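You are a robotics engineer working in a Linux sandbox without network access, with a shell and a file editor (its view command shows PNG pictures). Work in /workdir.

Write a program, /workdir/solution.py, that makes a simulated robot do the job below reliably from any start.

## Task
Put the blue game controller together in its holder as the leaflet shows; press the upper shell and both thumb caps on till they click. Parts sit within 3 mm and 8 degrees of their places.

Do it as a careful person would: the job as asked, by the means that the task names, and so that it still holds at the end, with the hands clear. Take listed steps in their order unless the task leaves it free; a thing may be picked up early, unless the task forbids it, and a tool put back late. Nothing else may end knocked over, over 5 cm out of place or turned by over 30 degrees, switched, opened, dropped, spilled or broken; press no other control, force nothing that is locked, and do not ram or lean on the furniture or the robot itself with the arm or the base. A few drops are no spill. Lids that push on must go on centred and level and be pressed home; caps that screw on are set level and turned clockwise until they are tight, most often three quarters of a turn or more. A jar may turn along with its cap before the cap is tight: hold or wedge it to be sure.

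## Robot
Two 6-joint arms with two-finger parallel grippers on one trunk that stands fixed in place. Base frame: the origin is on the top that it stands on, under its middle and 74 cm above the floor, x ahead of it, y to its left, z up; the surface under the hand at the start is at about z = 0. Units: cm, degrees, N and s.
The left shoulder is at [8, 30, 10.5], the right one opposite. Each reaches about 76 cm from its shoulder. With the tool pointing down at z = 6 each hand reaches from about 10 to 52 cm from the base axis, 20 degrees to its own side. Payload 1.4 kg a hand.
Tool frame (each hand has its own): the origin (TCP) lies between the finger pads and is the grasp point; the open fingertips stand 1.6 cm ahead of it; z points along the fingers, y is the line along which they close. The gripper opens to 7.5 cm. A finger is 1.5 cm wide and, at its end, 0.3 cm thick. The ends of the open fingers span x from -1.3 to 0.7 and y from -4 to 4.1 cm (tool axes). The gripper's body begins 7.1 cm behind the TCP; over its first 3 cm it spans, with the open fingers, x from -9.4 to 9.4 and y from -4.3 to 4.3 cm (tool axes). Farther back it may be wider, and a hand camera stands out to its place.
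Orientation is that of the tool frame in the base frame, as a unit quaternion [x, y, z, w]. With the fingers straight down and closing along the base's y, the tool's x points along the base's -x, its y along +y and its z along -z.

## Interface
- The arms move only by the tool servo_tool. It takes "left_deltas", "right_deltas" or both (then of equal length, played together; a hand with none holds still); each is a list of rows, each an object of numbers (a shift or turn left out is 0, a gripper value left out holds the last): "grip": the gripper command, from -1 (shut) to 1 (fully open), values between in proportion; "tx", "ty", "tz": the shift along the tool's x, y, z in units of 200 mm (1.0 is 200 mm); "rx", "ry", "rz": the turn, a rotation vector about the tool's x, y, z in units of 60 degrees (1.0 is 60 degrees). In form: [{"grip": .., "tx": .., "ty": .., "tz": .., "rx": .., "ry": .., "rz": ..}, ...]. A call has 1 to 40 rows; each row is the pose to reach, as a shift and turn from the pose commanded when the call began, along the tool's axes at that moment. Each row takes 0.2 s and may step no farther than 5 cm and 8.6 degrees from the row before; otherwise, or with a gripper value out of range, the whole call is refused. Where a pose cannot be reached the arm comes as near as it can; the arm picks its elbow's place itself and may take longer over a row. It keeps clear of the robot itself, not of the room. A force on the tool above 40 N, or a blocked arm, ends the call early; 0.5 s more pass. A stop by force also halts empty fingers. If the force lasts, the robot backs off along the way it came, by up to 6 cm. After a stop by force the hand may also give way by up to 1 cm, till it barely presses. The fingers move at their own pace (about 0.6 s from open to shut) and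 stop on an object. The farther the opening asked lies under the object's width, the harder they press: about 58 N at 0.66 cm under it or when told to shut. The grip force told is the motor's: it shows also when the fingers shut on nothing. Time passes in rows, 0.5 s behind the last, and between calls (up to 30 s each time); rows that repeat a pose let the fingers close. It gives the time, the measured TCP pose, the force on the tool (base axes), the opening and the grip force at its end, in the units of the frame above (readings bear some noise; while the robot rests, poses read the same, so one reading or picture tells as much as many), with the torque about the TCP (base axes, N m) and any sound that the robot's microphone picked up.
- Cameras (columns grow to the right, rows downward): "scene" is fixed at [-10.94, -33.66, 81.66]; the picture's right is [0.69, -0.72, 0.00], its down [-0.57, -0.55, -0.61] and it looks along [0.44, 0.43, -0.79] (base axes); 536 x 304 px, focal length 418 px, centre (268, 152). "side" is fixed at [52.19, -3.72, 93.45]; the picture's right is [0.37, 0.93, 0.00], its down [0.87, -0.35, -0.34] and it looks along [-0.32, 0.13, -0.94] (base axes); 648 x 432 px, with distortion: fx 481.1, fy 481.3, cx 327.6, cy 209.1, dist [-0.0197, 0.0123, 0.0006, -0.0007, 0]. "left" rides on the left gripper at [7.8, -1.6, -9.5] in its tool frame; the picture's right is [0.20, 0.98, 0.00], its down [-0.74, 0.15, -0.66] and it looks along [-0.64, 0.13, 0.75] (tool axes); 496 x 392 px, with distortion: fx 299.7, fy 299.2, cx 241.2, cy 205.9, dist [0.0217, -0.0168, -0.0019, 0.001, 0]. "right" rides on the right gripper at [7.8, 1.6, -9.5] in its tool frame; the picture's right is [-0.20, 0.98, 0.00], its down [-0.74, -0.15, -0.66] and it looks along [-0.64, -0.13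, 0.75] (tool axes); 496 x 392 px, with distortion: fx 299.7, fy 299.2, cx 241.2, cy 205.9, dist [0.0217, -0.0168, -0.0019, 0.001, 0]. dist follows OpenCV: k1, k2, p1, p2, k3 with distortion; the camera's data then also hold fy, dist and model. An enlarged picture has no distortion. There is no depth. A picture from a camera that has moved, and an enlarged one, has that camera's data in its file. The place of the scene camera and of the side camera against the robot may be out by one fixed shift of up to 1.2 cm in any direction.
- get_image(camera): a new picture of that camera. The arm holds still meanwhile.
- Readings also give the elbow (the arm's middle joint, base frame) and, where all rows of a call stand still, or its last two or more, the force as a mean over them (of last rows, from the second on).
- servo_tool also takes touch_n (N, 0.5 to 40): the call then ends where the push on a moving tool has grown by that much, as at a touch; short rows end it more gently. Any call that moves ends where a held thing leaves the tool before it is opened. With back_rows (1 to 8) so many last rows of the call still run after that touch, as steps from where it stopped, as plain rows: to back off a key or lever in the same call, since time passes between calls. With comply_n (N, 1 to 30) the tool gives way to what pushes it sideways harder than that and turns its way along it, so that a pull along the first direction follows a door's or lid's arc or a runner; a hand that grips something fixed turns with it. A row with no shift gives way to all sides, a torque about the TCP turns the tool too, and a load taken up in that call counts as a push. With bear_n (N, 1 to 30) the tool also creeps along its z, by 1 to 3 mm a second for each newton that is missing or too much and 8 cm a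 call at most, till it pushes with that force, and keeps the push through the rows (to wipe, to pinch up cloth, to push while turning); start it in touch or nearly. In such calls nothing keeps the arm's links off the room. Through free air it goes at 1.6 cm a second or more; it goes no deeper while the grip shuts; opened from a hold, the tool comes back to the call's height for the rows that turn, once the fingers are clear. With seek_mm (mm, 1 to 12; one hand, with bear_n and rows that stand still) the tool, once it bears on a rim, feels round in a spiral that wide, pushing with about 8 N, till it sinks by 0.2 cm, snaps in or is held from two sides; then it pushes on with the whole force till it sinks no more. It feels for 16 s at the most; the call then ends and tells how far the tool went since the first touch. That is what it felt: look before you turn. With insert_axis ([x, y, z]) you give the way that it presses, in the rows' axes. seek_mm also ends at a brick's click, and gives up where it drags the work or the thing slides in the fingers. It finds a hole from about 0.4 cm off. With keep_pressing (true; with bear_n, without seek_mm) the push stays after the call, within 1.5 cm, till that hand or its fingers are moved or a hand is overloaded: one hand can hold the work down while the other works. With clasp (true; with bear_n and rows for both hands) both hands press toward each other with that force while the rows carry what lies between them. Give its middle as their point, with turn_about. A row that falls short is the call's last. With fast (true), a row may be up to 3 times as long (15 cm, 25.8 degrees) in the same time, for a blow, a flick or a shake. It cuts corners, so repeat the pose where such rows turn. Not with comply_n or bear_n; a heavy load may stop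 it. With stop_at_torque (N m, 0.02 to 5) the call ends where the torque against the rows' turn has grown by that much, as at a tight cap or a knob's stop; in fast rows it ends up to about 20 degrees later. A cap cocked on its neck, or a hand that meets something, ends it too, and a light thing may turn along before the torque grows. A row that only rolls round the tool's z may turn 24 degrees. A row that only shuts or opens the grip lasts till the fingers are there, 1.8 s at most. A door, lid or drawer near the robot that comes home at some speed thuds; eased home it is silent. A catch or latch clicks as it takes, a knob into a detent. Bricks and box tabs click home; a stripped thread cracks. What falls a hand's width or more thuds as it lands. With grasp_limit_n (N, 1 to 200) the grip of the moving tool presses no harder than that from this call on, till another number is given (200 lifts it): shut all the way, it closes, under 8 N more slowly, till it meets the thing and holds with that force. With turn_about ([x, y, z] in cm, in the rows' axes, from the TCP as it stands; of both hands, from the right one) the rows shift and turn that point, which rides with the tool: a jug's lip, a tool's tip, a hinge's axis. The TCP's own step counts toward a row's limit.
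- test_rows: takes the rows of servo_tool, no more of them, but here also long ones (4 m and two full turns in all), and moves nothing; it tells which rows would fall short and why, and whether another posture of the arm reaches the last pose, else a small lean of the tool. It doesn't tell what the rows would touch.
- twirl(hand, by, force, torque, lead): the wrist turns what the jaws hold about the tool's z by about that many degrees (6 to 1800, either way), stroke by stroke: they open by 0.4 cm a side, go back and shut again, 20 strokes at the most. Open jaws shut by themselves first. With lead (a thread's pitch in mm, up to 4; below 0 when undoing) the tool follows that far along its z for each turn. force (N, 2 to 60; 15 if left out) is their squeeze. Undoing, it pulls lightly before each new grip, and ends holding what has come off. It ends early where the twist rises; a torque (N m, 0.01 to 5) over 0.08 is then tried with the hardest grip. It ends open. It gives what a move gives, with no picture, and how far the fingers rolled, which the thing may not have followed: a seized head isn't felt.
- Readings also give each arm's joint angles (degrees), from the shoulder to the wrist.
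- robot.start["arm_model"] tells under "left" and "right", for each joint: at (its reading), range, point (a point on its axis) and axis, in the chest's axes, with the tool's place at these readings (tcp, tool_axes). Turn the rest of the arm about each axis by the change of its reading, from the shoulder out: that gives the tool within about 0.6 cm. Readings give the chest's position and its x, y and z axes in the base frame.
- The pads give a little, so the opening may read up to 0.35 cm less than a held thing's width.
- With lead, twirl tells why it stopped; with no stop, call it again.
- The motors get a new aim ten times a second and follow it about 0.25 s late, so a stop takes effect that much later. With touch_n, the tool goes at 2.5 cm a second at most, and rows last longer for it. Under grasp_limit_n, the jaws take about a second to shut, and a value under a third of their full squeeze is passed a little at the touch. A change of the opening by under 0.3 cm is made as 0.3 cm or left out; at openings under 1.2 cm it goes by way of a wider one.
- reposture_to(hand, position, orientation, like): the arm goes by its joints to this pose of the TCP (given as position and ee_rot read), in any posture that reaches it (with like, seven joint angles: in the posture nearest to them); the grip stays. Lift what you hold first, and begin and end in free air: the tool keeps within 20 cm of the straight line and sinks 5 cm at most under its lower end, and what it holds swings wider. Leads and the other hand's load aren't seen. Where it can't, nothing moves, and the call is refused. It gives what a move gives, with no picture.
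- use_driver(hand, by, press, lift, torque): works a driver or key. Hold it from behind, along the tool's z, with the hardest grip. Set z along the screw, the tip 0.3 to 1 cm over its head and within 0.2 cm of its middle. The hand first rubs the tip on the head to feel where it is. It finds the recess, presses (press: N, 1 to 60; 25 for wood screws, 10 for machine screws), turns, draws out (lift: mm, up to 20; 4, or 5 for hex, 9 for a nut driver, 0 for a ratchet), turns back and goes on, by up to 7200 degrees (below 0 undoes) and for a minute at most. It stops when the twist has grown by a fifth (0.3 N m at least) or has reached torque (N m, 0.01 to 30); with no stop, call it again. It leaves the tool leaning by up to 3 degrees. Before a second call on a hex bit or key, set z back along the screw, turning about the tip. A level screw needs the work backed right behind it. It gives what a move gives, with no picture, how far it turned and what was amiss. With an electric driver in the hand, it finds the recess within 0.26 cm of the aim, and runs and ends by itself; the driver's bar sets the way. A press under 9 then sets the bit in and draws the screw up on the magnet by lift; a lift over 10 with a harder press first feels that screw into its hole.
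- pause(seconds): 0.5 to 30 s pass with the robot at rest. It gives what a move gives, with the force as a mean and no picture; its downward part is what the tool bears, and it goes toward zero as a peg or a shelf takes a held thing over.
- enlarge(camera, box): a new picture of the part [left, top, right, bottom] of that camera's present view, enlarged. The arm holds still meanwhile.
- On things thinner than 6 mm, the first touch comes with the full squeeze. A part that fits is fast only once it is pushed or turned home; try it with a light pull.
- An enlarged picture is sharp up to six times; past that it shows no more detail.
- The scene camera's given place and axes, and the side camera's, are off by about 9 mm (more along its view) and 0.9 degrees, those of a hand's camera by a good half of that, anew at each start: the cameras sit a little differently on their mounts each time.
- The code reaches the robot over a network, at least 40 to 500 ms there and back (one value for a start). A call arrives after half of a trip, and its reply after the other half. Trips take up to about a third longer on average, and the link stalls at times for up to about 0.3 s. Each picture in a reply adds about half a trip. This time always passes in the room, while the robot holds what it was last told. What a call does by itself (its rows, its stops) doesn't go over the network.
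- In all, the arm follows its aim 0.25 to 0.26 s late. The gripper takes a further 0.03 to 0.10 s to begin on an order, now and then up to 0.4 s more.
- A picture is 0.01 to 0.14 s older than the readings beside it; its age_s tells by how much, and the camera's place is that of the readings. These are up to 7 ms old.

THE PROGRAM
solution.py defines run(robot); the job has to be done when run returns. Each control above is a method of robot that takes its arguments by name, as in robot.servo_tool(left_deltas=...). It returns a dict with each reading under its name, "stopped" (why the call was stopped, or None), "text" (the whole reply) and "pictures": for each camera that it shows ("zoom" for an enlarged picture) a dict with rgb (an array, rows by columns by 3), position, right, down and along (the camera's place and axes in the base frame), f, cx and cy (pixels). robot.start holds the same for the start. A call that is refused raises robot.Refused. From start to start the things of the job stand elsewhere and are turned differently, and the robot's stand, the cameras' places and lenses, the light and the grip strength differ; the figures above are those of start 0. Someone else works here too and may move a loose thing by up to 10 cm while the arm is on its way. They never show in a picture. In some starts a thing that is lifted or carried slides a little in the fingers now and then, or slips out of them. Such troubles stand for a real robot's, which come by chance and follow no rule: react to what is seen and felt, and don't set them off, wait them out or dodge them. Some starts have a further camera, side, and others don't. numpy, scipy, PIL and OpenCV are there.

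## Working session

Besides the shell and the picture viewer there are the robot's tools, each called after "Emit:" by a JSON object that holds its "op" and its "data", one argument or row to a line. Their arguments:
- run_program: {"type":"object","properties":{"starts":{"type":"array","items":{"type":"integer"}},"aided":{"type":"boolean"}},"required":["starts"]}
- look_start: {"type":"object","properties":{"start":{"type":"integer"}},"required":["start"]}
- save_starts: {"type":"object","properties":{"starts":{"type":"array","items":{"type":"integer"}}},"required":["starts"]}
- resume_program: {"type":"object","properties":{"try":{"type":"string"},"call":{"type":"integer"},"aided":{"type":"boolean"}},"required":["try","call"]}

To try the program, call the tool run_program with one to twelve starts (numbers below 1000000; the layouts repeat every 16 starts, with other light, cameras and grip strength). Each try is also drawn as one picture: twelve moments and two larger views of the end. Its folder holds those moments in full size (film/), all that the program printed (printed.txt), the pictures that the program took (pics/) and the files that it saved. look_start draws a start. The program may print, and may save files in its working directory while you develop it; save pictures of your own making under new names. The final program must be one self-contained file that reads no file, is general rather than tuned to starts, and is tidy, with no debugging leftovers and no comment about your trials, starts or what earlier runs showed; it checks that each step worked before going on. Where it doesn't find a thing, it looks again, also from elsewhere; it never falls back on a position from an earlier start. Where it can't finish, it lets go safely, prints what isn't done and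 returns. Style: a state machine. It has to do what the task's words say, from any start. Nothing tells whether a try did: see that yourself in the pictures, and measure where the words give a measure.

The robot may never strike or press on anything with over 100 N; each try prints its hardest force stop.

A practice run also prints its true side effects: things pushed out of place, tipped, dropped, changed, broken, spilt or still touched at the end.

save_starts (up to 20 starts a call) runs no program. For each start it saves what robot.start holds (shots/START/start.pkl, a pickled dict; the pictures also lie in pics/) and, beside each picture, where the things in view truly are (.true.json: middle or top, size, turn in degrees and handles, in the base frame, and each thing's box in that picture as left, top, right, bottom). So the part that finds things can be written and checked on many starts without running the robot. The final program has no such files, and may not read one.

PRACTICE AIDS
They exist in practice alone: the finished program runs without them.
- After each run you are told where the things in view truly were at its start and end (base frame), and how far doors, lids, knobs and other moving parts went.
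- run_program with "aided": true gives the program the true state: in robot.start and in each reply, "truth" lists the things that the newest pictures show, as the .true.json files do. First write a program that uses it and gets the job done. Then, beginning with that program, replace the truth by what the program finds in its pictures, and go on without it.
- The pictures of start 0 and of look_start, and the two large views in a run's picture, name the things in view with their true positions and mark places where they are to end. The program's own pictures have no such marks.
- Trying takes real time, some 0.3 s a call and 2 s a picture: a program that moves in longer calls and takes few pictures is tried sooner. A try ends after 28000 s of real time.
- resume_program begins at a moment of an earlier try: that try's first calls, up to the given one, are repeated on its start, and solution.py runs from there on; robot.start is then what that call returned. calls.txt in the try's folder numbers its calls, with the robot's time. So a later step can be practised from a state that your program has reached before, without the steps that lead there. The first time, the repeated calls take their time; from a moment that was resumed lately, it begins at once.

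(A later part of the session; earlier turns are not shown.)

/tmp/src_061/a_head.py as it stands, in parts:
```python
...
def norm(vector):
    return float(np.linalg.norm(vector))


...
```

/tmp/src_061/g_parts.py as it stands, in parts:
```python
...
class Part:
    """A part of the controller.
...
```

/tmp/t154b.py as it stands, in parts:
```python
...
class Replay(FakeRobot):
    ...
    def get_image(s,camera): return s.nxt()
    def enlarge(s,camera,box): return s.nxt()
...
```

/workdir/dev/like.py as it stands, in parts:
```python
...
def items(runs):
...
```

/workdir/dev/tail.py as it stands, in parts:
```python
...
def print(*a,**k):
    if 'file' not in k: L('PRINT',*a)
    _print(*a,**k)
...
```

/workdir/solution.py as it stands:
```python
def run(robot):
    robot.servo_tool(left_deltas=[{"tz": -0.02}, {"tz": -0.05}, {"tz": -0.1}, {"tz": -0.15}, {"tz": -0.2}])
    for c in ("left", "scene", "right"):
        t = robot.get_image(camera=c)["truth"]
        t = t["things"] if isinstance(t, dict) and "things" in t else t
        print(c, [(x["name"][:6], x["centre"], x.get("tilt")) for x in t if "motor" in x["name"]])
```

View /tmp/m.png

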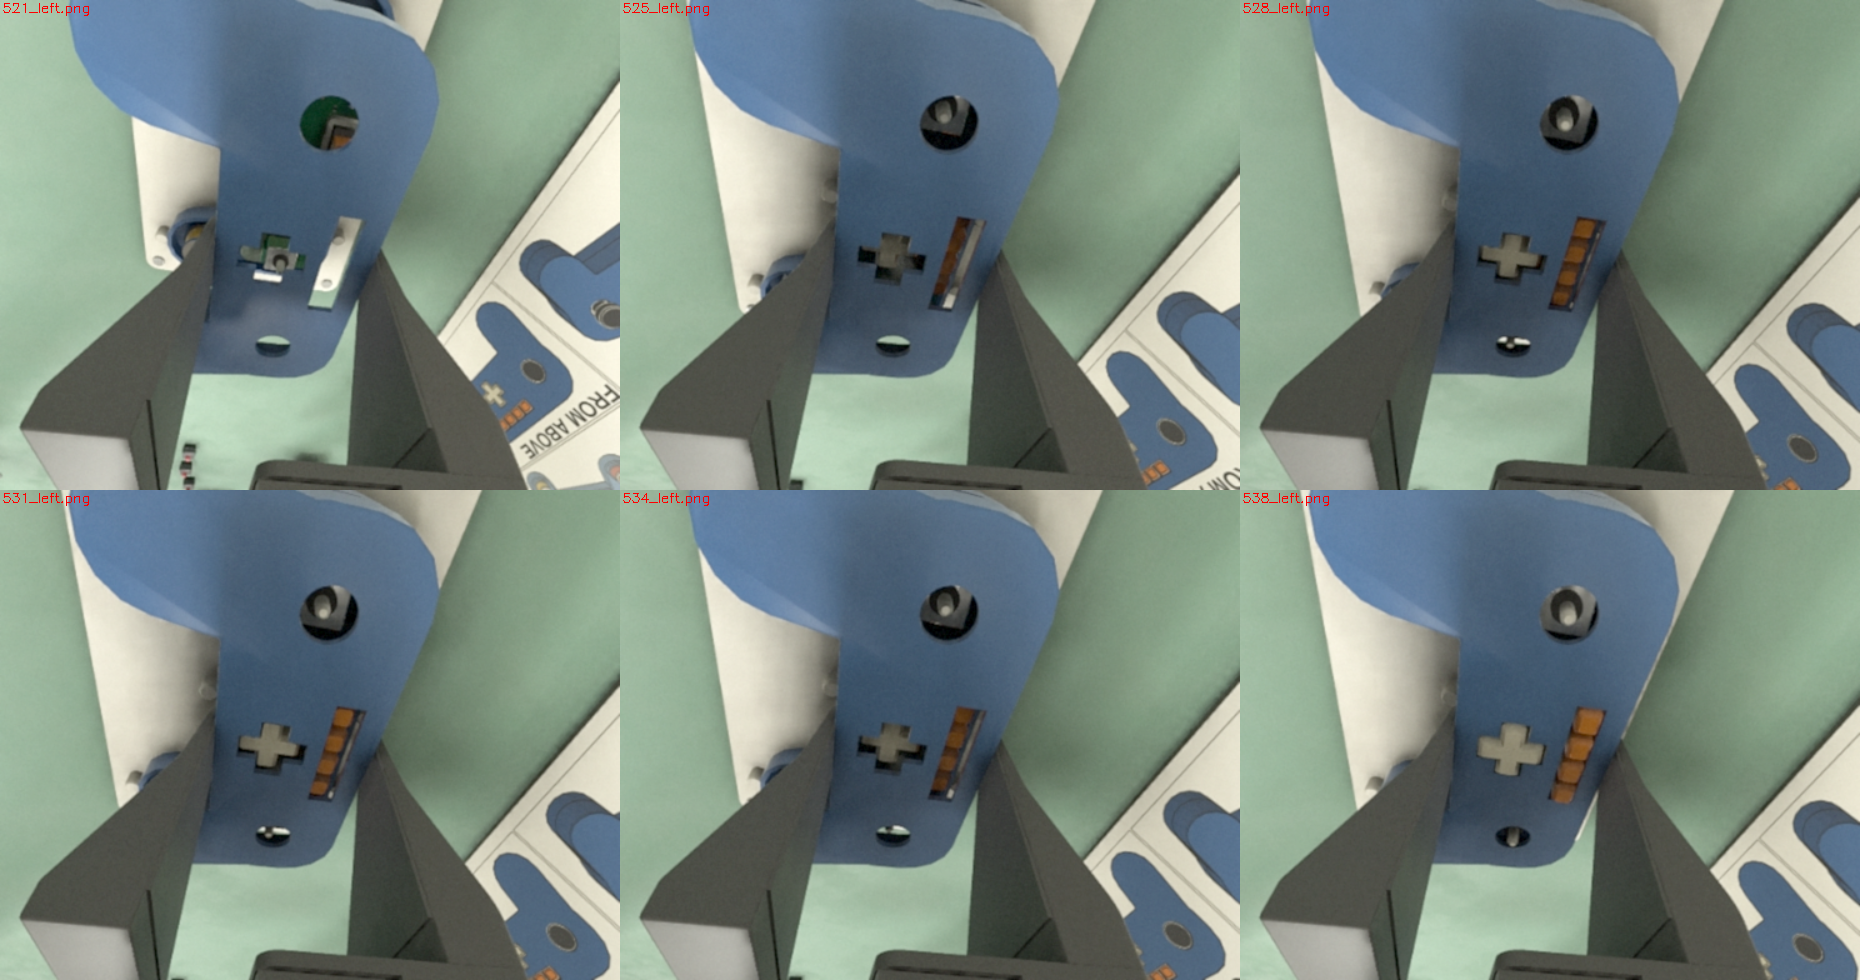

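Emit:
{"op": "resume_program", "data": {
  "try": "061_start159",
  "call": 492,
  "aided": true
}}

```text
start 159: the program ran to its end; ended at 506 s after 4 calls; force stops 0; side effects: gp upper is still touched; picture: runs/072_start159/film.png
truly, at the start (base frame, cm): red rumble motor middle [25.1, 12.7, 1.2], turned 132.0 degrees; yellow rumble motor middle [25.4, 1.3, 1.2], turned -96.0 degrees; battery pack middle [58.7, 39.5, 0.6], turned 100.0 degrees; controller board middle [37.7, 33.9, 1.1], turned 164.0 degrees; cross key middle [18.6, -11.1, 0.9], turned -39.0 degrees; orange key row middle [15.0, 2.5, 0.9], turned -106.0 degrees; upper controller shell middle [40.0, -10.1, 1.0], turned -90.0 degrees; thumb cap middle [20.3, 5.7, 0.9], turned -108.0 degrees; thumb cap middle [51.2, -12.6, 0.9], turned 27.0 degrees; small board rest middle [46.5, 31.0, 0.7], turned -90.0 degrees; key switch middle [32.8, -30.5, 0.8], turned -90.0 degrees; keypad board middle [47.0, -35.0, 2.4], turned -90.0 degrees; key switch middle [33.2, -25.5, 0.8], turned -90.0 degrees; key switch middle [33.2, -35.5, 0.8], turned -90.0 degrees; long board rest middle [47.0, -35.0, 0.7], turned -90.0 degrees; key switch middle [27.4, -30.5, 0.8], turned -90.0 degrees
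truly, at the end (base frame, cm): red rumble motor middle [34.4, 17.9, 2.1], turned 147.0 degrees; yellow rumble motor middle [34.2, 6.1, 2.1], turned -66.0 degrees; controller board middle [38.6, 12.0, 3.2], turned -90.0 degrees; orange key row middle [40.1, 12.0, 3.2], turned -90.0 degrees; upper controller shell middle [36.8, 12.1, 7.3], turned -90.0 degrees; thumb cap middle [20.3, 5.7, 0.9], turned -108.0 degrees; thumb cap middle [51.2, -12.6, 0.9], turned 27.0 degrees; lower controller shell middle [36.8, 12.0, 1.7], turned -90.0 degrees; keypad board middle [47.0, -35.0, 2.4], turned -90.0 degrees; key switch middle [32.8, -30.5, 0.8], turned -90.0 degrees; key switch middle [33.2, -25.5, 0.8], turned -90.0 degrees; long board rest middle [47.0, -35.0, 0.7], turned -90.0 degrees; key switch middle [33.2, -35.5, 0.8], turned -90.0 degrees; key switch middle [27.4, -30.5, 0.8], turned -90.0 degrees; key switch middle [27.0, -25.5, 0.8], turned -90.0 degrees; key switch middle [27.0, -35.5, 0.8], turned -90.0 degrees
left [('yellow', [34.2, 6.1, 2.1], 0)]
scene [('red ru', [34.4, 17.9, 2.1], 0), ('yellow', [34.2, 6.1, 2.1], 0)]
right [('red ru', [34.4, 17.9, 2.1], 0), ('yellow', [34.2, 6.1, 2.1], 0)]
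```

```bash
cd /workdir; cat > dev/lowering.py <<'E'
import numpy as np
TRIALS = [(dx, dy, 0.4) for dx, dy in ((0,0),(0,0),(0,.1),(0,-.1),(.1,0),(-.1,0),(0,.2),(0,-.2),(.2,0),(-.2,0),(0,.3),(0,-.3),(.3,0),(-.3,0))]
def run(robot):
    def move(d, pace):
        n = int(np.linalg.norm(d) / pace) + 1
        return robot.servo_tool(left_deltas=[dict(zip(("tx", "ty", "tz"), (np.array(d) * k / n / 20).tolist())) for k in range(1, n + 1)])
    def truth(cam="scene"):
        t = robot.get_image(camera=cam)["truth"]
        t = t["things"] if isinstance(t, dict) and "things" in t else t
        return {x["name"]: x for x in t}
    for dx, dy, pace in TRIALS:
        move((dx, dy, 0), 1)
        u = truth()["upper controller shell"]
        r = move((0, 0, 1.25), pace)
        d = truth()["upper controller shell"]
        move((0, 0, -1.25), 0.4); move((-dx, -dy, -2.5), 1)
        t = truth()
        m = [(v["yaw"], v["tilt"]) for k, v in sorted(t.items()) if "motor" in k]
        print(dx, dy, pace, u["centre"], d["centre"], d["tilt"], np.round(r["left_ft_force"], 0), m, "snap" * ("snap" in r["text"]))
        if any(tilt > 8 for _, tilt in m): break
        move((0, 0, 2.5), 1)
E
cp dev/lowering.py solution.py
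```

```text
(no output)
```

Emit:
{"op": "resume_program", "data": {
  "try": "061_start159",
  "call": 492,
  "aided": true
}}

```text
start 159: the program ran to its end; ended at 509 s after 7 calls; force stops 0; side effects: gp upper is still touched; picture: runs/073_start159/film.png
truly, at the start (base frame, cm): red rumble motor middle [25.1, 12.7, 1.2], turned 132.0 degrees; yellow rumble motor middle [25.4, 1.3, 1.2], turned -96.0 degrees; battery pack middle [58.7, 39.5, 0.6], turned 100.0 degrees; controller board middle [37.7, 33.9, 1.1], turned 164.0 degrees; cross key middle [18.6, -11.1, 0.9], turned -39.0 degrees; orange key row middle [15.0, 2.5, 0.9], turned -106.0 degrees; upper controller shell middle [40.0, -10.1, 1.0], turned -90.0 degrees; thumb cap middle [20.3, 5.7, 0.9], turned -108.0 degrees; thumb cap middle [51.2, -12.6, 0.9], turned 27.0 degrees; small board rest middle [46.5, 31.0, 0.7], turned -90.0 degrees; key switch middle [32.8, -30.5, 0.8], turned -90.0 degrees; keypad board middle [47.0, -35.0, 2.4], turned -90.0 degrees; key switch middle [33.2, -25.5, 0.8], turned -90.0 degrees; key switch middle [33.2, -35.5, 0.8], turned -90.0 degrees; long board rest middle [47.0, -35.0, 0.7], turned -90.0 degrees; key switch middle [27.4, -30.5, 0.8], turned -90.0 degrees
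truly, at the end (base frame, cm): red rumble motor middle [34.2, 17.9, 2.1], turned 149.0 degrees; yellow rumble motor middle [34.7, 5.8, 2.3], turned -77.0 degrees; controller board middle [38.5, 12.0, 3.2], turned -90.0 degrees; cross key middle [37.8, 12.0, 3.2], turned 90.0 degrees; orange key row middle [40.0, 12.0, 3.2], turned -90.0 degrees; upper controller shell middle [36.8, 12.0, 5.8], turned -90.0 degrees; thumb cap middle [20.3, 5.7, 0.9], turned -108.0 degrees; thumb cap middle [51.2, -12.6, 0.9], turned 27.0 degrees; lower controller shell middle [36.8, 12.0, 1.7], turned -90.0 degrees; keypad board middle [47.0, -35.0, 2.4], turned -90.0 degrees; key switch middle [32.8, -30.5, 0.8], turned -90.0 degrees; key switch middle [33.2, -25.5, 0.8], turned -90.0 degrees; long board rest middle [47.0, -35.0, 0.7], turned -90.0 degrees; key switch middle [33.2, -35.5, 0.8], turned -90.0 degrees; key switch middle [27.4, -30.5, 0.8], turned -90.0 degrees; key switch middle [27.0, -25.5, 0.8], turned -90.0 degrees
0 0 0.4 [36.9, 12.0, 3.6] [36.8, 12.0, 3.0] 1 [ 1. -1.  5.] [(149.0, 0), (-77.0, 43)]
```

```bash
cd /workdir; cat > solution.py <<'E'
import numpy as np
def run(robot):
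    def move(d, pace):
        n = int(np.linalg.norm(d) / pace) + 1
        return robot.servo_tool(left_deltas=[dict(zip(("tx", "ty", "tz"), (np.array(d) * k / n / 20).tolist())) for k in range(1, n + 1)])
    def truth():
        out = {}
        for cam in ("scene", "left", "right"):
            t = robot.get_image(camera=cam)["truth"]
            t = t["things"] if isinstance(t, dict) and "things" in t else t
            out.update({x["name"]: x for x in t})
        return " ".join(f"{k[:3]}{v['centre']}y{v['yaw']:.0f}t{v['tilt']}z{v['foot_top_z']}".replace(" ", "") for k, v in sorted(out.items()) if any(w in k for w in ("motor", "controller", "orange")))
    print(truth())
    for k in range(10):
        r = move((0, 0, 0.125), 1)
        print(k, np.round(r["left_position"], 2), np.round(r["left_ft_force"], 0), truth(), [l for l in r["text"].splitlines() if "heard" in l])
    move((0, 0, -3.75), 0.4)
    print(truth())
E
```

```text
(no output)
```

Emit:
{"op": "resume_program", "data": {
  "try": "061_start159",
  "call": 492,
  "aided": true
}}

```text
start 159: the program ran to its end; ended at 523 s after 47 calls; force stops 0; side effects: gp upper is still touched; picture: runs/074_start159/film.png
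truly, at the start (base frame, cm): red rumble motor middle [25.1, 12.7, 1.2], turned 132.0 degrees; yellow rumble motor middle [25.4, 1.3, 1.2], turned -96.0 degrees; battery pack middle [58.7, 39.5, 0.6], turned 100.0 degrees; controller board middle [37.7, 33.9, 1.1], turned 164.0 degrees; cross key middle [18.6, -11.1, 0.9], turned -39.0 degrees; orange key row middle [15.0, 2.5, 0.9], turned -106.0 degrees; upper controller shell middle [40.0, -10.1, 1.0], turned -90.0 degrees; thumb cap middle [20.3, 5.7, 0.9], turned -108.0 degrees; thumb cap middle [51.2, -12.6, 0.9], turned 27.0 degrees; small board rest middle [46.5, 31.0, 0.7], turned -90.0 degrees; key switch middle [32.8, -30.5, 0.8], turned -90.0 degrees; keypad board middle [47.0, -35.0, 2.4], turned -90.0 degrees; key switch middle [33.2, -25.5, 0.8], turned -90.0 degrees; key switch middle [33.2, -35.5, 0.8], turned -90.0 degrees; long board rest middle [47.0, -35.0, 0.7], turned -90.0 degrees; key switch middle [27.4, -30.5, 0.8], turned -90.0 degrees
truly, at the end (base frame, cm): red rumble motor middle [34.3, 17.9, 2.1], turned 149.0 degrees; yellow rumble motor middle [34.7, 5.8, 2.3], turned -107.0 degrees; controller board middle [38.5, 12.0, 3.2], turned -90.0 degrees; cross key middle [37.8, 12.0, 3.2], turned 90.0 degrees; orange key row middle [40.0, 12.0, 3.2], turned -90.0 degrees; upper controller shell middle [36.8, 12.1, 5.8], turned -90.0 degrees; thumb cap middle [20.3, 5.7, 0.9], turned -108.0 degrees; thumb cap middle [51.2, -12.6, 0.9], turned 27.0 degrees; lower controller shell middle [36.8, 12.0, 1.7], turned -90.0 degrees; keypad board middle [47.0, -35.0, 2.4], turned -90.0 degrees; key switch middle [32.8, -30.5, 0.8], turned -90.0 degrees; key switch middle [33.2, -25.5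, 0.8], turned -90.0 degrees; long board rest middle [47.0, -35.0, 0.7], turned -90.0 degrees; key switch middle [33.2, -35.5, 0.8], turned -90.0 degrees; key switch middle [27.4, -30.5, 0.8], turned -90.0 degrees; key switch middle [27.0, -25.5, 0.8], turned -90.0 degrees
con[38.6,12.0,3.2]y-90t0z[2.1,4.2] low[36.8,12.0,1.7]y-90t0z[0.6,2.7] ora[40.1,12.0,3.2]y-90t0z[2.4,4.1] upp[36.9,12.0,3.6]y-90t1z[2.5,4.7]
0 [38.37 11.29  4.91] [ 4. -4. -0.] con[38.6,12.0,3.2]y-90t0z[2.1,4.2] low[36.8,12.0,1.7]y-90t0z[0.6,2.7] ora[40.1,12.0,3.2]y-90t0z[2.4,4.1] upp[36.9,12.1,3.5]y-90t1z[2.4,4.6] []
1 [38.31 11.28  4.74] [-2.  1.  1.] con[38.6,12.0,3.2]y-90t0z[2.1,4.2] low[36.8,12.0,1.7]y-90t0z[0.6,2.7] ora[40.1,12.0,3.2]y-90t0z[2.4,4.1] upp[36.9,12.1,3.4]y-90t1z[2.2,4.5] []
2 [38.3  11.16  4.73] [-1.  1. -1.] con[38.6,12.0,3.2]y-90t0z[2.1,4.2] low[36.8,12.0,1.7]y-90t0z[0.6,2.7] ora[40.1,12.0,3.2]y-90t0z[2.4,4.1] upp[36.9,12.0,3.3]y-90t1z[2.2,4.4] []
3 [38.34 11.15  4.71] [-0.  1.  0.] con[38.6,12.0,3.2]y-90t0z[2.1,4.2] low[36.8,12.0,1.7]y-90t0z[0.6,2.7] ora[40.1,12.0,3.2]y-90t0z[2.4,4.1] upp[36.9,12.0,3.3]y-90t1z[2.2,4.4] []
4 [38.39 11.16  4.61] [-3.  1. -1.] con[38.6,12.0,3.2]y-90t0z[2.1,4.2] low[36.8,12.0,1.7]y-90t0z[0.6,2.7] ora[40.1,12.0,3.2]y-90t1z[2.4,4.1] upp[37.0,12.0,3.2]y-90t1z[2.1,4.3] []
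5 [38.23 11.17  4.41] [-0. -0.  1.] con[38.5,12.0,3.2]y-90t0z[2.1,4.2] low[36.7,12.0,1.7]y-90t0z[0.6,2.7] ora[40.0,12.0,3.2]y-90t0z[2.4,4.1] upp[36.8,12.0,3.0]y-90t1z[1.9,4.2] []
6 [38.26 11.16  4.36] [-2.  0.  1.] con[38.5,12.0,3.2]y-90t1z[2.1,4.2] low[36.8,12.0,1.7]y-90t1z[0.6,2.8] ora[40.0,12.0,3.2]y-90t1z[2.4,4.1] upp[36.8,12.0,3.0]y-90t1z[1.9,4.1] []
7 [38.24 11.12  4.36] [1. 0. 2.] con[38.5,12.0,3.2]y-90t1z[2.1,4.2] low[36.8,12.0,1.7]y-90t1z[0.6,2.8] ora[40.0,12.0,3.2]y-90t1z[2.4,4.1] upp[36.8,12.0,3.0]y-90t1z[1.9,4.1] []
8 [38.27 11.16  4.33] [-2.  0.  3.] con[38.5,12.0,3.2]y-90t0z[2.1,4.2] low[36.8,12.0,1.7]y-90t0z[0.6,2.8] ora[40.0,12.0,3.2]y-90t0z[2.4,4.1] upp[36.8,12.0,3.0]y-90t1z[1.9,4.1] []
9 [38.27 11.15  4.32] [ 0. -1.  3.] con[38.6,12.0,3.2]y-90t0z[2.1,4.2] low[36.8,12.0,1.7]y-90t0z[0.6,2.8] ora[40.0,12.0,3.2]y-90t0z[2.4,4.1] upp[36.8,12.0,3.0]y-90t1z[1.9,4.1] []
con[38.5,12.0,3.2]y-90t0z[2.1,4.2] low[36.8,12.0,1.7]y-90t0z[0.6,2.7] ora[40.0,12.0,3.2]y-90t0z[2.4,4.1] red[34.3,17.9,2.1]y149t0z[0.9,3.2] upp[36.7,12.1,5.8]y-90t2z[4.7,7.0] yel[34.7,5.8,2.3]y-107t58z[0.5,4.1]
```

```bash
cd /workdir; cat > solution.py <<'E'
import numpy as np
def run(robot):
    def move(d, pace):
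        n = int(np.linalg.norm(d) / pace) + 1
        return robot.servo_tool(left_deltas=[dict(zip(("tx", "ty", "tz"), (np.array(d) * k / n / 20).tolist())) for k in range(1, n + 1)])
    def truth(words):
        out = {}
        for cam in ("scene", "left", "right"):
            t = robot.get_image(camera=cam)["truth"]
            t = t["things"] if isinstance(t, dict) and "things" in t else t
            out.update({x["name"]: x for x in t})
        return " ".join(f"{k[:3]}{v['centre']}y{v['yaw']:.0f}t{v['tilt']}z{v['foot_top_z']}".replace(" ", "") for k, v in sorted(out.items()) if any(w in k for w in words)), max([v["tilt"] for k, v in out.items() if "motor" in k] + [0])
    for depth in (0.3, 0.5, 0.65, 0.8, 0.95, 1.1, 1.25, 1.25, 1.25):
        r = move((0, 0, depth), 0.15)
        a = truth(("shell",))[0]
        move((0, 0, -depth), 0.15); move((0, 0, -2.5), 0.5)
        b, tilt = truth(("motor",))
        print(depth, np.round(r["left_ft_force"], 0), a, b)
        if tilt > 8: break
        move((0, 0, 2.5), 0.5)
    robot.enlarge(camera="left", box=[60, 120, 220, 250])
E
```

```text
(no output)
```

Emit:
{"op": "resume_program", "data": {
  "try": "061_start159",
  "call": 492,
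  "aided": true
}}

```text
start 159: the program ran to its end; ended at 535 s after 40 calls; force stops 0; side effects: gp upper is still touched; picture: runs/075_start159/film.png
truly, at the start (base frame, cm): red rumble motor middle [25.1, 12.7, 1.2], turned 132.0 degrees; yellow rumble motor middle [25.4, 1.3, 1.2], turned -96.0 degrees; battery pack middle [58.7, 39.5, 0.6], turned 100.0 degrees; controller board middle [37.7, 33.9, 1.1], turned 164.0 degrees; cross key middle [18.6, -11.1, 0.9], turned -39.0 degrees; orange key row middle [15.0, 2.5, 0.9], turned -106.0 degrees; upper controller shell middle [40.0, -10.1, 1.0], turned -90.0 degrees; thumb cap middle [20.3, 5.7, 0.9], turned -108.0 degrees; thumb cap middle [51.2, -12.6, 0.9], turned 27.0 degrees; small board rest middle [46.5, 31.0, 0.7], turned -90.0 degrees; key switch middle [32.8, -30.5, 0.8], turned -90.0 degrees; keypad board middle [47.0, -35.0, 2.4], turned -90.0 degrees; key switch middle [33.2, -25.5, 0.8], turned -90.0 degrees; key switch middle [33.2, -35.5, 0.8], turned -90.0 degrees; long board rest middle [47.0, -35.0, 0.7], turned -90.0 degrees; key switch middle [27.4, -30.5, 0.8], turned -90.0 degrees
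truly, at the end (base frame, cm): red rumble motor middle [34.3, 17.9, 2.1], turned 150.0 degrees; yellow rumble motor middle [34.6, 5.7, 2.3], turned -93.0 degrees; controller board middle [38.6, 12.0, 3.2], turned -90.0 degrees; cross key middle [37.7, 12.0, 3.2], turned 90.0 degrees; orange key row middle [40.0, 12.0, 3.2], turned -90.0 degrees; upper controller shell middle [36.8, 12.0, 5.7], turned -90.0 degrees; thumb cap middle [20.3, 5.7, 0.9], turned -108.0 degrees; thumb cap middle [51.2, -12.6, 0.9], turned 27.0 degrees; lower controller shell middle [36.8, 12.0, 1.7], turned -90.0 degrees; keypad board middle [47.0, -35.0, 2.4], turned -90.0 degrees; key switch middle [32.8, -30.5, 0.8], turned -90.0 degrees; key switch middle [33.2, -25.5, 0.8], turned -90.0 degrees; long board rest middle [47.0, -35.0, 0.7], turned -90.0 degrees; key switch middle [33.2, -35.5, 0.8], turned -90.0 degrees; key switch middle [27.4, -30.5, 0.8], turned -90.0 degrees; key switch middle [27.0, -25.5, 0.8], turned -90.0 degrees
0.3 [-1.  1. -0.] low[36.8,12.0,1.7]y-90t0z[0.6,2.7] upp[37.0,12.0,3.5]y-90t1z[2.4,4.5] red[34.4,17.9,2.1]y147t0z[0.9,3.2] yel[34.2,6.1,2.1]y-66t0z[0.9,3.2]
0.5 [ 1. -1.  2.] low[36.8,12.0,1.7]y-90t0z[0.6,2.7] upp[37.0,12.0,3.3]y-90t1z[2.2,4.4] red[34.4,17.9,2.1]y147t0z[0.9,3.2] yel[34.2,6.1,2.1]y-66t0z[0.9,3.2]
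0.65 [-0. -0.  1.] low[36.8,12.0,1.7]y-90t0z[0.6,2.7] upp[37.0,11.9,3.2]y-90t1z[2.2,4.3] red[34.4,17.9,2.1]y147t0z[0.9,3.2] yel[34.2,6.1,2.1]y-66t0z[0.9,3.2]
0.8 [-1.  0.  0.] low[36.8,12.0,1.7]y-90t0z[0.6,2.7] upp[37.0,11.9,3.1]y-90t1z[2.0,4.2] red[34.3,17.9,2.1]y150t0z[0.9,3.2] yel[34.6,5.7,2.3]y-93t59z[0.5,4.1]
```

```bash
cd /workdir; cat > dev/lowering.py <<'E'
import numpy as np
TRIALS = [(0,-.15),(0,-.15),(0,-.2),(0,-.25),(.1,-.2),(-.1,-.2),(0,-.3),(.2,-.2),(-.2,-.2),(0,-.4),(0,-.1),(0,-.1),(.3,-.2),(-.3,-.2),(0,-.5),(0,-.05),(0,0),(0,0),(0,.1)]
def run(robot):
    def move(d, pace):
        n = int(np.linalg.norm(d) / pace) + 1
        return robot.servo_tool(left_deltas=[dict(zip(("tx", "ty", "tz"), (np.array(d) * k / n / 20).tolist())) for k in range(1, n + 1)])
    def truth():
        t = robot.get_image(camera="scene")["truth"]
        t = t["things"] if isinstance(t, dict) and "things" in t else t
        return {x["name"]: x for x in t}
    for dx, dy in TRIALS:
        move((0, 0, -1), 1); move((dx, dy, 0), 1); move((0, 0, 1), 1)
        move((0, 0, .5), .3)
        u = truth()["upper controller shell"]
        r = move((0, 0, .75), .3)
        d = truth()["upper controller shell"]
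        move((0, 0, -1.25), 0.3); move((-dx, -dy, -2.5), 1)
        t = truth()
        m = [(v["yaw"], v["tilt"]) for k, v in sorted(t.items()) if "motor" in k]
        print(dx, dy, u["centre"], u["yaw"], u["tilt"], d["centre"], d["tilt"], np.round(r["left_ft_force"], 0), m, t["lower controller shell"]["centre"])
        if any(tilt > 8 for _, tilt in m): break
        move((0, 0, 2.5), 1)
E
cp dev/lowering.py solution.py
```

```text
(no output)
```

Emit:
{"op": "resume_program", "data": {
  "try": "061_start159",
  "call": 492,
  "aided": true
}}

```text
start 159: the program ran to its end; ended at 698 s after 209 calls; force stops 0; side effects: gp upper is still touched; picture: runs/076_start159/film.png
truly, at the start (base frame, cm): red rumble motor middle [25.1, 12.7, 1.2], turned 132.0 degrees; yellow rumble motor middle [25.4, 1.3, 1.2], turned -96.0 degrees; battery pack middle [58.7, 39.5, 0.6], turned 100.0 degrees; controller board middle [37.7, 33.9, 1.1], turned 164.0 degrees; cross key middle [18.6, -11.1, 0.9], turned -39.0 degrees; orange key row middle [15.0, 2.5, 0.9], turned -106.0 degrees; upper controller shell middle [40.0, -10.1, 1.0], turned -90.0 degrees; thumb cap middle [20.3, 5.7, 0.9], turned -108.0 degrees; thumb cap middle [51.2, -12.6, 0.9], turned 27.0 degrees; small board rest middle [46.5, 31.0, 0.7], turned -90.0 degrees; key switch middle [32.8, -30.5, 0.8], turned -90.0 degrees; keypad board middle [47.0, -35.0, 2.4], turned -90.0 degrees; key switch middle [33.2, -25.5, 0.8], turned -90.0 degrees; key switch middle [33.2, -35.5, 0.8], turned -90.0 degrees; long board rest middle [47.0, -35.0, 0.7], turned -90.0 degrees; key switch middle [27.4, -30.5, 0.8], turned -90.0 degrees
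truly, at the end (base frame, cm): controller board middle [38.4, 12.1, 3.2], turned -90.0 degrees; cross key middle [37.6, 12.1, 3.2], turned 90.0 degrees; orange key row middle [39.9, 12.0, 3.2], turned -90.0 degrees; upper controller shell middle [37.1, 12.0, 3.9], turned -90.0 degrees; thumb cap middle [20.3, 5.7, 0.9], turned -108.0 degrees; thumb cap middle [51.2, -12.6, 0.9], turned 27.0 degrees; lower controller shell middle [36.7, 12.0, 1.7], turned -90.0 degrees; keypad board middle [47.0, -35.0, 2.4], turned -90.0 degrees; key switch middle [32.8, -30.5, 0.8], turned -90.0 degrees; key switch middle [33.2, -25.5, 0.8], turned -90.0 degrees; long board rest middle [47.0, -35.0, 0.7], turned -90.0 degrees; key switch middle [33.2, -35.5, 0.8], turned -90.0 degrees; key switch middle [27.4, -30.5, 0.8], turned -90.0 degrees; key switch middle [27.0, -25.5, 0.8], turned -90.0 degrees; key switch middle [27.0, -35.5, 0.8], turned -90.0 degrees; thumb cap rest middle [49.0, -5.0, 0.7], turned -90.0 degrees
0 -0.15 [36.9, 12.0, 3.2] -90.0 1 [36.8, 12.0, 3.0] 1 [ 0. -0.  1.] [(147.0, 0), (-66.0, 0)] [36.8, 12.0, 1.7]
0 -0.15 [36.9, 11.9, 3.3] -90.0 1 [36.9, 11.9, 3.0] 1 [ 0. -1.  3.] [(149.0, 0), (-67.0, 0)] [36.8, 12.0, 1.7]
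0 -0.2 [36.8, 12.0, 3.2] -90.0 1 [36.9, 12.0, 3.0] 1 [ 1. -0.  4.] [(149.0, 0), (-67.0, 0)] [36.8, 12.0, 1.7]
0 -0.25 [36.8, 12.0, 3.3] -90.0 1 [36.8, 11.9, 3.0] 1 [ 1. -1.  4.] [(149.0, 0), (-67.0, 0)] [36.8, 12.0, 1.7]
0.1 -0.2 [36.8, 12.0, 3.3] -90.0 1 [36.8, 12.0, 3.0] 1 [1. 1. 3.] [(149.0, 0), (-67.0, 0)] [36.8, 12.0, 1.7]
-0.1 -0.2 [36.9, 11.9, 3.3] -90.0 1 [36.8, 11.9, 3.0] 1 [ 3. -3.  4.] [(154.0, 0), (-62.0, 0)] [36.8, 11.9, 1.7]
0 -0.3 [36.8, 12.1, 3.2] -90.0 1 [36.8, 12.0, 3.0] 1 [ 1. -1.  4.] [(154.0, 0), (-60.0, 0)] [36.8, 12.0, 1.7]
0.2 -0.2 [36.7, 12.1, 3.3] -90.0 1 [36.8, 12.0, 3.0] 1 [-3.  1.  1.] [(154.0, 0), (-60.0, 0)] [36.8, 12.0, 1.7]
-0.2 -0.2 [36.8, 11.9, 3.2] -90.0 1 [36.8, 11.9, 3.0] 1 [ 1. -1.  3.] [(156.0, 0), (-66.0, 0)] [36.8, 11.9, 1.7]
0 -0.4 [36.7, 12.0, 3.4] -90.0 1 [36.8, 12.0, 3.0] 1 [ 2. -0.  4.] [(156.0, 0), (-66.0, 0)] [36.8, 12.0, 1.7]
0 -0.1 [36.9, 12.0, 3.4] -90.0 1 [36.9, 12.0, 3.0] 1 [ 1. -1.  4.] [(156.0, 0), (-66.0, 0)] [36.8, 12.0, 1.7]
0 -0.1 [36.9, 11.9, 3.3] -90.0 1 [36.8, 12.0, 3.0] 1 [-1.  1.  3.] [(155.0, 0), (-66.0, 0)] [36.8, 12.0, 1.7]
0.3 -0.2 [36.8, 12.1, 3.3] -90.0 1 [36.8, 12.1, 3.0] 1 [-1.  0.  3.] [(156.0, 0), (-67.0, 0)] [36.7, 12.1, 1.7]
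-0.3 -0.2 [36.9, 11.7, 3.4] -90.0 1 [36.9, 11.7, 3.4] 1 [ 2. -2.  5.] [(156.0, 0), (-67.0, 0)] [36.7, 12.1, 1.7]
0 -0.5 [36.5, 12.1, 3.3] -90.0 1 [36.7, 12.0, 2.9] 1 [-1.  1.  3.] [(156.0, 0), (-67.0, 0)] [36.7, 12.0, 1.7]
0 -0.05 [37.0, 11.9, 3.4] -90.0 1 [37.0, 11.9, 3.4] 1 [-1.  0.  5.] [(156.0, 0), (-67.0, 0)] [36.7, 12.0, 1.7]
0 0 [37.0, 12.0, 3.4] -90.0 1 [37.1, 11.9, 3.4] 1 [ 2. -1.  6.] [(156.0, 0), (-67.0, 0)] [36.7, 12.0, 1.7]
0 0 [37.1, 11.9, 3.4] -90.0 1 [37.1, 11.9, 3.4] 1 [ 1. -1.  5.] [(156.0, 0), (-67.0, 0)] [36.7, 12.0, 1.7]
0 0.1 [37.1, 11.9, 3.5] -90.0 1 [37.1, 11.9, 3.4] 1 [ 1. -0.  4.] [(156.0, 0), (-67.0, 0)] [36.7, 12.0, 1.7]
```

```bash
cd /workdir
cp -r src /tmp/src_062; cat /tmp/res.py; cat dev/tail.py | sed -n 1,150p
```

```text
RESUME=[('/workdir/runs/058_start140',784,'plan')]
def _stop(s,n):
    if n in ('recover','give_up') and s.part.setbacks<8:
        post(s); os.rename('post.jpg','post%04d.jpg'%D.calls)
    return s.part.setbacks>8 or s.part.name=='upper shell'
D.stop=_stop


# ======== dev tail: logging, checkpoints
import pickle, time, os, glob, sys
np.set_printoptions(precision=2,suppress=True,linewidth=200)
NAMES={'lower shell':'lower controller shell','red motor':'red rumble motor','yellow motor':'yellow rumble motor','battery':'battery pack','board':'controller board','key row':'orange key row','cross key':'cross key','upper shell':'upper controller shell','left thumb cap':'thumb cap','right thumb cap':'thumb cap'}
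class D: fmax=0; clock=0; n=0; calls=0; t0=time.time(); job=None; state=''; fits=[]; log=open('log.txt','w'); truth={}; stop=None; cpu=0
def L(*a): print(f'[{D.calls} {time.time()-D.t0:.0f}s]',*a,file=D.log,flush=True)
_print=print
def print(*a,**k):
    if 'file' not in k: L('PRINT',*a)
    _print(*a,**k)
def vpack(v): return dict(jpg=cv2.imencode('.png',np.clip(v.rgb,0,255).astype('u1'))[1],f=v.f,centre=v.centre,pose=v.pose.copy())
def shot(tag,views,placed):
    ims=[]
    for v in views:
        im=np.clip(255*(np.maximum(v.rgb,0)/255)**0.8,0,255).astype('u1')[...,::-1].copy()
        for k,(mesh,T) in enumerate(placed[:1]):
            e=Edges(v,mesh,T,list(placed[1:]),spacing=4)
            if len(e):
                e.search(3); g,b=e.match(T,1.2)
                for p,bb in zip(e.pixels,b): im[int(round(p[1])),int(round(p[0]))]=(0,255,0) if bb>0.4 else (0,0,255)
        ims.append(cv2.resize(im,(496,392)))
    D.n+=1; os.makedirs('f',exist_ok=True); name='f/%03d_%s'%(D.n,tag.replace(' ','_')); cv2.imwrite(name+'.jpg',np.hstack(ims)); return name
def mname(mesh):
    for p in D.job.bench.parts:
        if p.mesh is mesh: return p.name
    return 'assembly'
_close_fit=close_fit
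def close_fit(views,mesh,guess,slack,others=(),*a,**k):
    f=_close_fit(views,mesh,guess,slack,others,*a,**k); f.args=(views,mesh,guess,slack,others)
    if sys._getframe(1).f_code.co_name not in ('<genexpr>','<listcomp>','locate','best_fit'): note(f,sys._getframe(1).f_code.co_name)
    return f
def note(f,who,extra=''):
    views,mesh,guess,slack,others=f.args
    name=shot(f'{who}_{mname(mesh)}_{f.score:.2f}',views,[(mesh,f.pose),*others])
    pickle.dump(dict(views=[vpack(v) for v in views],mesh=vars(mesh),guess=guess,slack=slack,others=[(vars(m),T) for m,T in others],pose=f.pose),open(name+'.pkl','wb'))
    L(f'   #{D.n} {who} {mname(mesh)} score {f.score:.2f} n {f.count} at',f.pose[:3,3],f'yaw {yaw_of(f.pose):.1f} tilt {tilt_of(f.pose):.1f} moved',step_between(guess,f.pose),extra)
_locate=Bench.locate
def locate(s,*a,**k):
    f=_locate(s,*a,**k); note(f,'locate',a[0].name); return f
Bench.locate=locate
_leaf=Bench.find_leaflet
def leaf(s,hand):
    _leaf(s,hand); L('  leaflet',None if s.leaflet is None else step_between(np.eye(4),inv(s.holder)@s.leaflet))
Bench.find_leaflet=leaf
_choose=Job.choose_move
def choose(s,part):
    _choose(s,part); m=s.move; t=m.source@m.grasp
    L('  move',m.hand.name,m.part.name,f'cost {m.cost:.1f}',(m.hold.yaw,round(m.hold.width,2),np.round(m.hold.middle,1).tolist()),'open %.1f'%m.opening,'tool yaw %.0f tilt %.0f'%(yaw_of(t@inv(DOWN)),180-tilt_of(t)),'from',m.source[:3,3],'tilt %.0f'%tilt_of(m.source),'spot',None if m.spot is None else (m.spot[:2,3],round(yaw_of(m.spot)),round(tilt_of(m.spot))),'' if m.pull is None else m.pull,'AT' if m.at_hand() else '')
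Job.choose_move=choose
_measure=Job.measure
def measure(s,*a,**k):
    m=_measure(s,*a,**k); L('  miss',m,'F',s.hand.force,'grip',step_between(np.eye(4),s.move.grasp@s.grip),'err',s.hand.error); return m
Job.measure=measure
_reck=reckoned
def reckoned(seen,eye,expected,*a):
    T=_reck(seen,eye,expected,*a)
    if sys._getframe(1).f_code.co_name!='fit_held': L('  reckoned off',seen+T[:3,3]-expected,'shift',T[:3,3])
    return T
def post(s):
    b=s.bench; ims=[]
    for c in b.cameras+[s.hand]: ims.append(cv2.resize(c.look().rgb[...,::-1].astype('u1'),(600,392)))
    for c in b.cameras+[s.hand]: ims.append(cv2.resize(c.look(s.hand.pose[:3,3]-(0,0,2),16).rgb[...,::-1].astype('u1'),(600,392)))
    k=len(ims)//2; cv2.imwrite('post.jpg',np.vstack([np.hstack(ims[:k]),np.hstack(ims[k:])]))
    if s.part and NAMES[s.part.name] in D.truth: t=D.truth[NAMES[s.part.name]]; L('  truth',t['name'],t['centre'],t['yaw'],t['tilt'],t['foot_top_z'],'hand',s.hand.pose[:3,3],s.hand.opening)
    return True
_top=TopView.__init__
def top(s,view,shown):
    _top(s,view,shown); im=np.clip(view.sample(view.project(CELLS)[0]),0,255).astype('u1')[...,::-1]*shown[...,None]; c=np.zeros_like(im); c[shown&s.bare]=(60,90,60)
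    for t,col in dict(warm=(0,140,255),blue=(255,80,0),green=(0,255,0),light=(255,255,255),dark=(255,0,255)).items(): c[shown&s.tints[t]]=col
    D.n+=1; os.makedirs('f',exist_ok=True); cv2.imwrite('f/%03d_top.png'%D.n,np.hstack([im[::-1,::-1],c[::-1,::-1]])); pickle.dump(dict(view=vpack(view),shown=shown),open('f/%03d_top.pkl'%D.n,'wb'))
TopView.__init__=top
class Spy:
    def __init__(s,r): s.r=r; s.start=r.start; s.Refused=r.Refused
    def __getattr__(s,n):
        def call(**k):
            t=time.time(); out=getattr(s.r,n)(**k); D.calls+=1; D.cpu+=time.time()-t
            for t in sorted(out.get('truth',[]) or [],key=lambda t:t['centre'][2]): D.truth[t['name']]=t
            D.fmax=max(D.fmax,out.get('left_ft_force',[0,0,0])[2]); D.clock=out.get('clock',0)
            if out.get('stopped'): L('  STOP',out['stopped'])
            x=[p for p in out['text'].split('\n') if not p.startswith(('clock','left_','right_','chest','left joints','right joints','stops so far'))]
            x=[p for p in x if p.strip() and not p.startswith('(')] if n=='servo_tool' else [p for p in x if 'sound' in p or 'click' in p]
            if x: L('  SAYS',x)
            return out
        return call
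def save(job,name):
    b=job.bench; m=job.move; H=lambda h:dict(error=h.error,doubt=h.doubt,mount=h.mount,home=h.home,aim=h.aim,calibrated=h.calibrated)
    d=dict(state=name,calls=D.calls,holder=b.holder,built=set(b.built),free=b.free,taken=b.taken,poses=[p.pose for p in b.parts],parts=[{k:getattr(p,k) for k in ('fallen','shifted','failed_grasps','false_places','setbacks','moves','approaches','pressings')} for p in b.parts],clicks=job.link.clicks,
           left=H(b.left),right=H(b.right),hand=job.hand.name,part=job.part and job.part.name,start=D.start,cams={c.name:c.lens.pose for c in b.cameras},
           job={k:v for k,v in vars(job).items() if k not in ('bench','hand','part','move','find_holder','link','cover','looks')},leaflet=b.leaflet,cover=job.cover and job.cover.name,
           move=m and dict(part=m.part.name,hand=m.hand.name,hold=vars(m.hold),rest={k:v for k,v in vars(m).items() if k not in ('part','hand','hold')}))
    os.makedirs('ck',exist_ok=True); pickle.dump({k:v for k,v in d.items() if k!='start'},open('ck/%04d.pkl'%D.calls,'wb'))
def restore(job,d,reply):
    b=job.bench; P={p.name:p for p in b.parts}
    b.leaflet=d.get('leaflet')
    if d['holder'] is not None: b.put_holder(d['holder'])
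    b.built=set(d['built'])-{'plate'}; b.shell.mesh=shell_with(b.contents())
    b.free,b.taken=(np.pad(g,((CELLS.shape[0]-g.shape[0],0),(0,0))) for g in (d['free'],d['taken']))
    for p,T in zip(b.parts[::-1],d['poses'][::-1]): p.pose=T
    for p,x in zip(b.parts[::-1],d.get('parts',[])[::-1]): vars(p).update(x)
    for c in b.cameras: c.lens.pose=d['cams'][c.name]
    for n in ('left','right'):
        h=getattr(b,n)
        if reply is not None: h.note(reply); h.aim=h.read
        vars(h).update(d[n])
    job.cover=P.get(d.get('cover'))
    if b.holder is not None: b.put_holder(b.holder)
    job.hand=getattr(b,d['hand']); job.part=P.get(d['part']); vars(job).update(d['job'])
    if d['move']:
        m=d['move']; job.move=Move.__new__(Move); vars(job.move).update(m['rest']); job.move.part=P[m['part']]; job.move.hand=getattr(b,m['hand'])
        job.move.hold=Hold(*[m['hold'][k] for k in ('yaw','width','tip','middle','frame') if k in m['hold']])
    D.calls=d['calls']; job.link.clicks=d.get('clicks',0)
def wrap_state(name):
    f=getattr(Job,name)
    def g(s):
        L('==',name,s.part.name if s.part else '',f'(t {D.clock:.0f})'); save(s,name)
        if D.stop and D.stop(s,name): return None
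        D.fmax=0
        try: r=f(s)
        finally:
            if name=='press': L('  bore',D.fmax)
        if name=='survey':
            for p in s.bench.parts: L('  found',p.name,None if p.pose is None else (p.pose[:3,3],round(yaw_of(p.pose))))
        if name in ('inspect','approach') and NAMES[s.part.name] in D.truth: t=D.truth[NAMES[s.part.name]]; L('  truth',t['centre'],t['yaw'],t['tilt'],t['foot_top_z'])
        return r
    g.__name__=name; setattr(Job,name,g)
for _n,_f in list(vars(Job).items()):
    if callable(_f) and getattr(_f,'__code__',None) and _f.__code__.co_argcount==1 and _n in STATES if 'STATES' in globals() else _n in ('find_holder','take_bearings','survey','next_part','search','plan','approach','grasp','set_aside','carry','insert','press','release','inspect','recover','give_up','finish','review','come_down','rake'): wrap_state(_n)
RESUME=None
def run(robot):
    spy=Spy(robot); D.start=None
    if robot.start['clock']>0:
        global RESUME
        if isinstance(RESUME,list): RESUME=min(RESUME,key=lambda r:abs(float(open(r[0]+'/calls.txt').readlines()[r[1]-1].split()[1])-robot.start['clock']))
        reply=robot.start; spy.start=pickle.load(open(RESUME[0]+'/start.pkl','rb')); pickle.dump(spy.start,open('start.pkl','wb'))
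        D.job=job=Job(spy); d=pickle.load(open(RESUME[0]+'/ck/%04d.pkl'%RESUME[1],'rb')); restore(job,d,reply)
        first=getattr(job,RESUME[2] if len(RESUME)>2 else d['state']); job.find_holder=lambda:first
    else:
        pickle.dump(dict(robot.start),open('start.pkl','wb')); D.job=job=Job(spy)
    job.run(); L('END')
```

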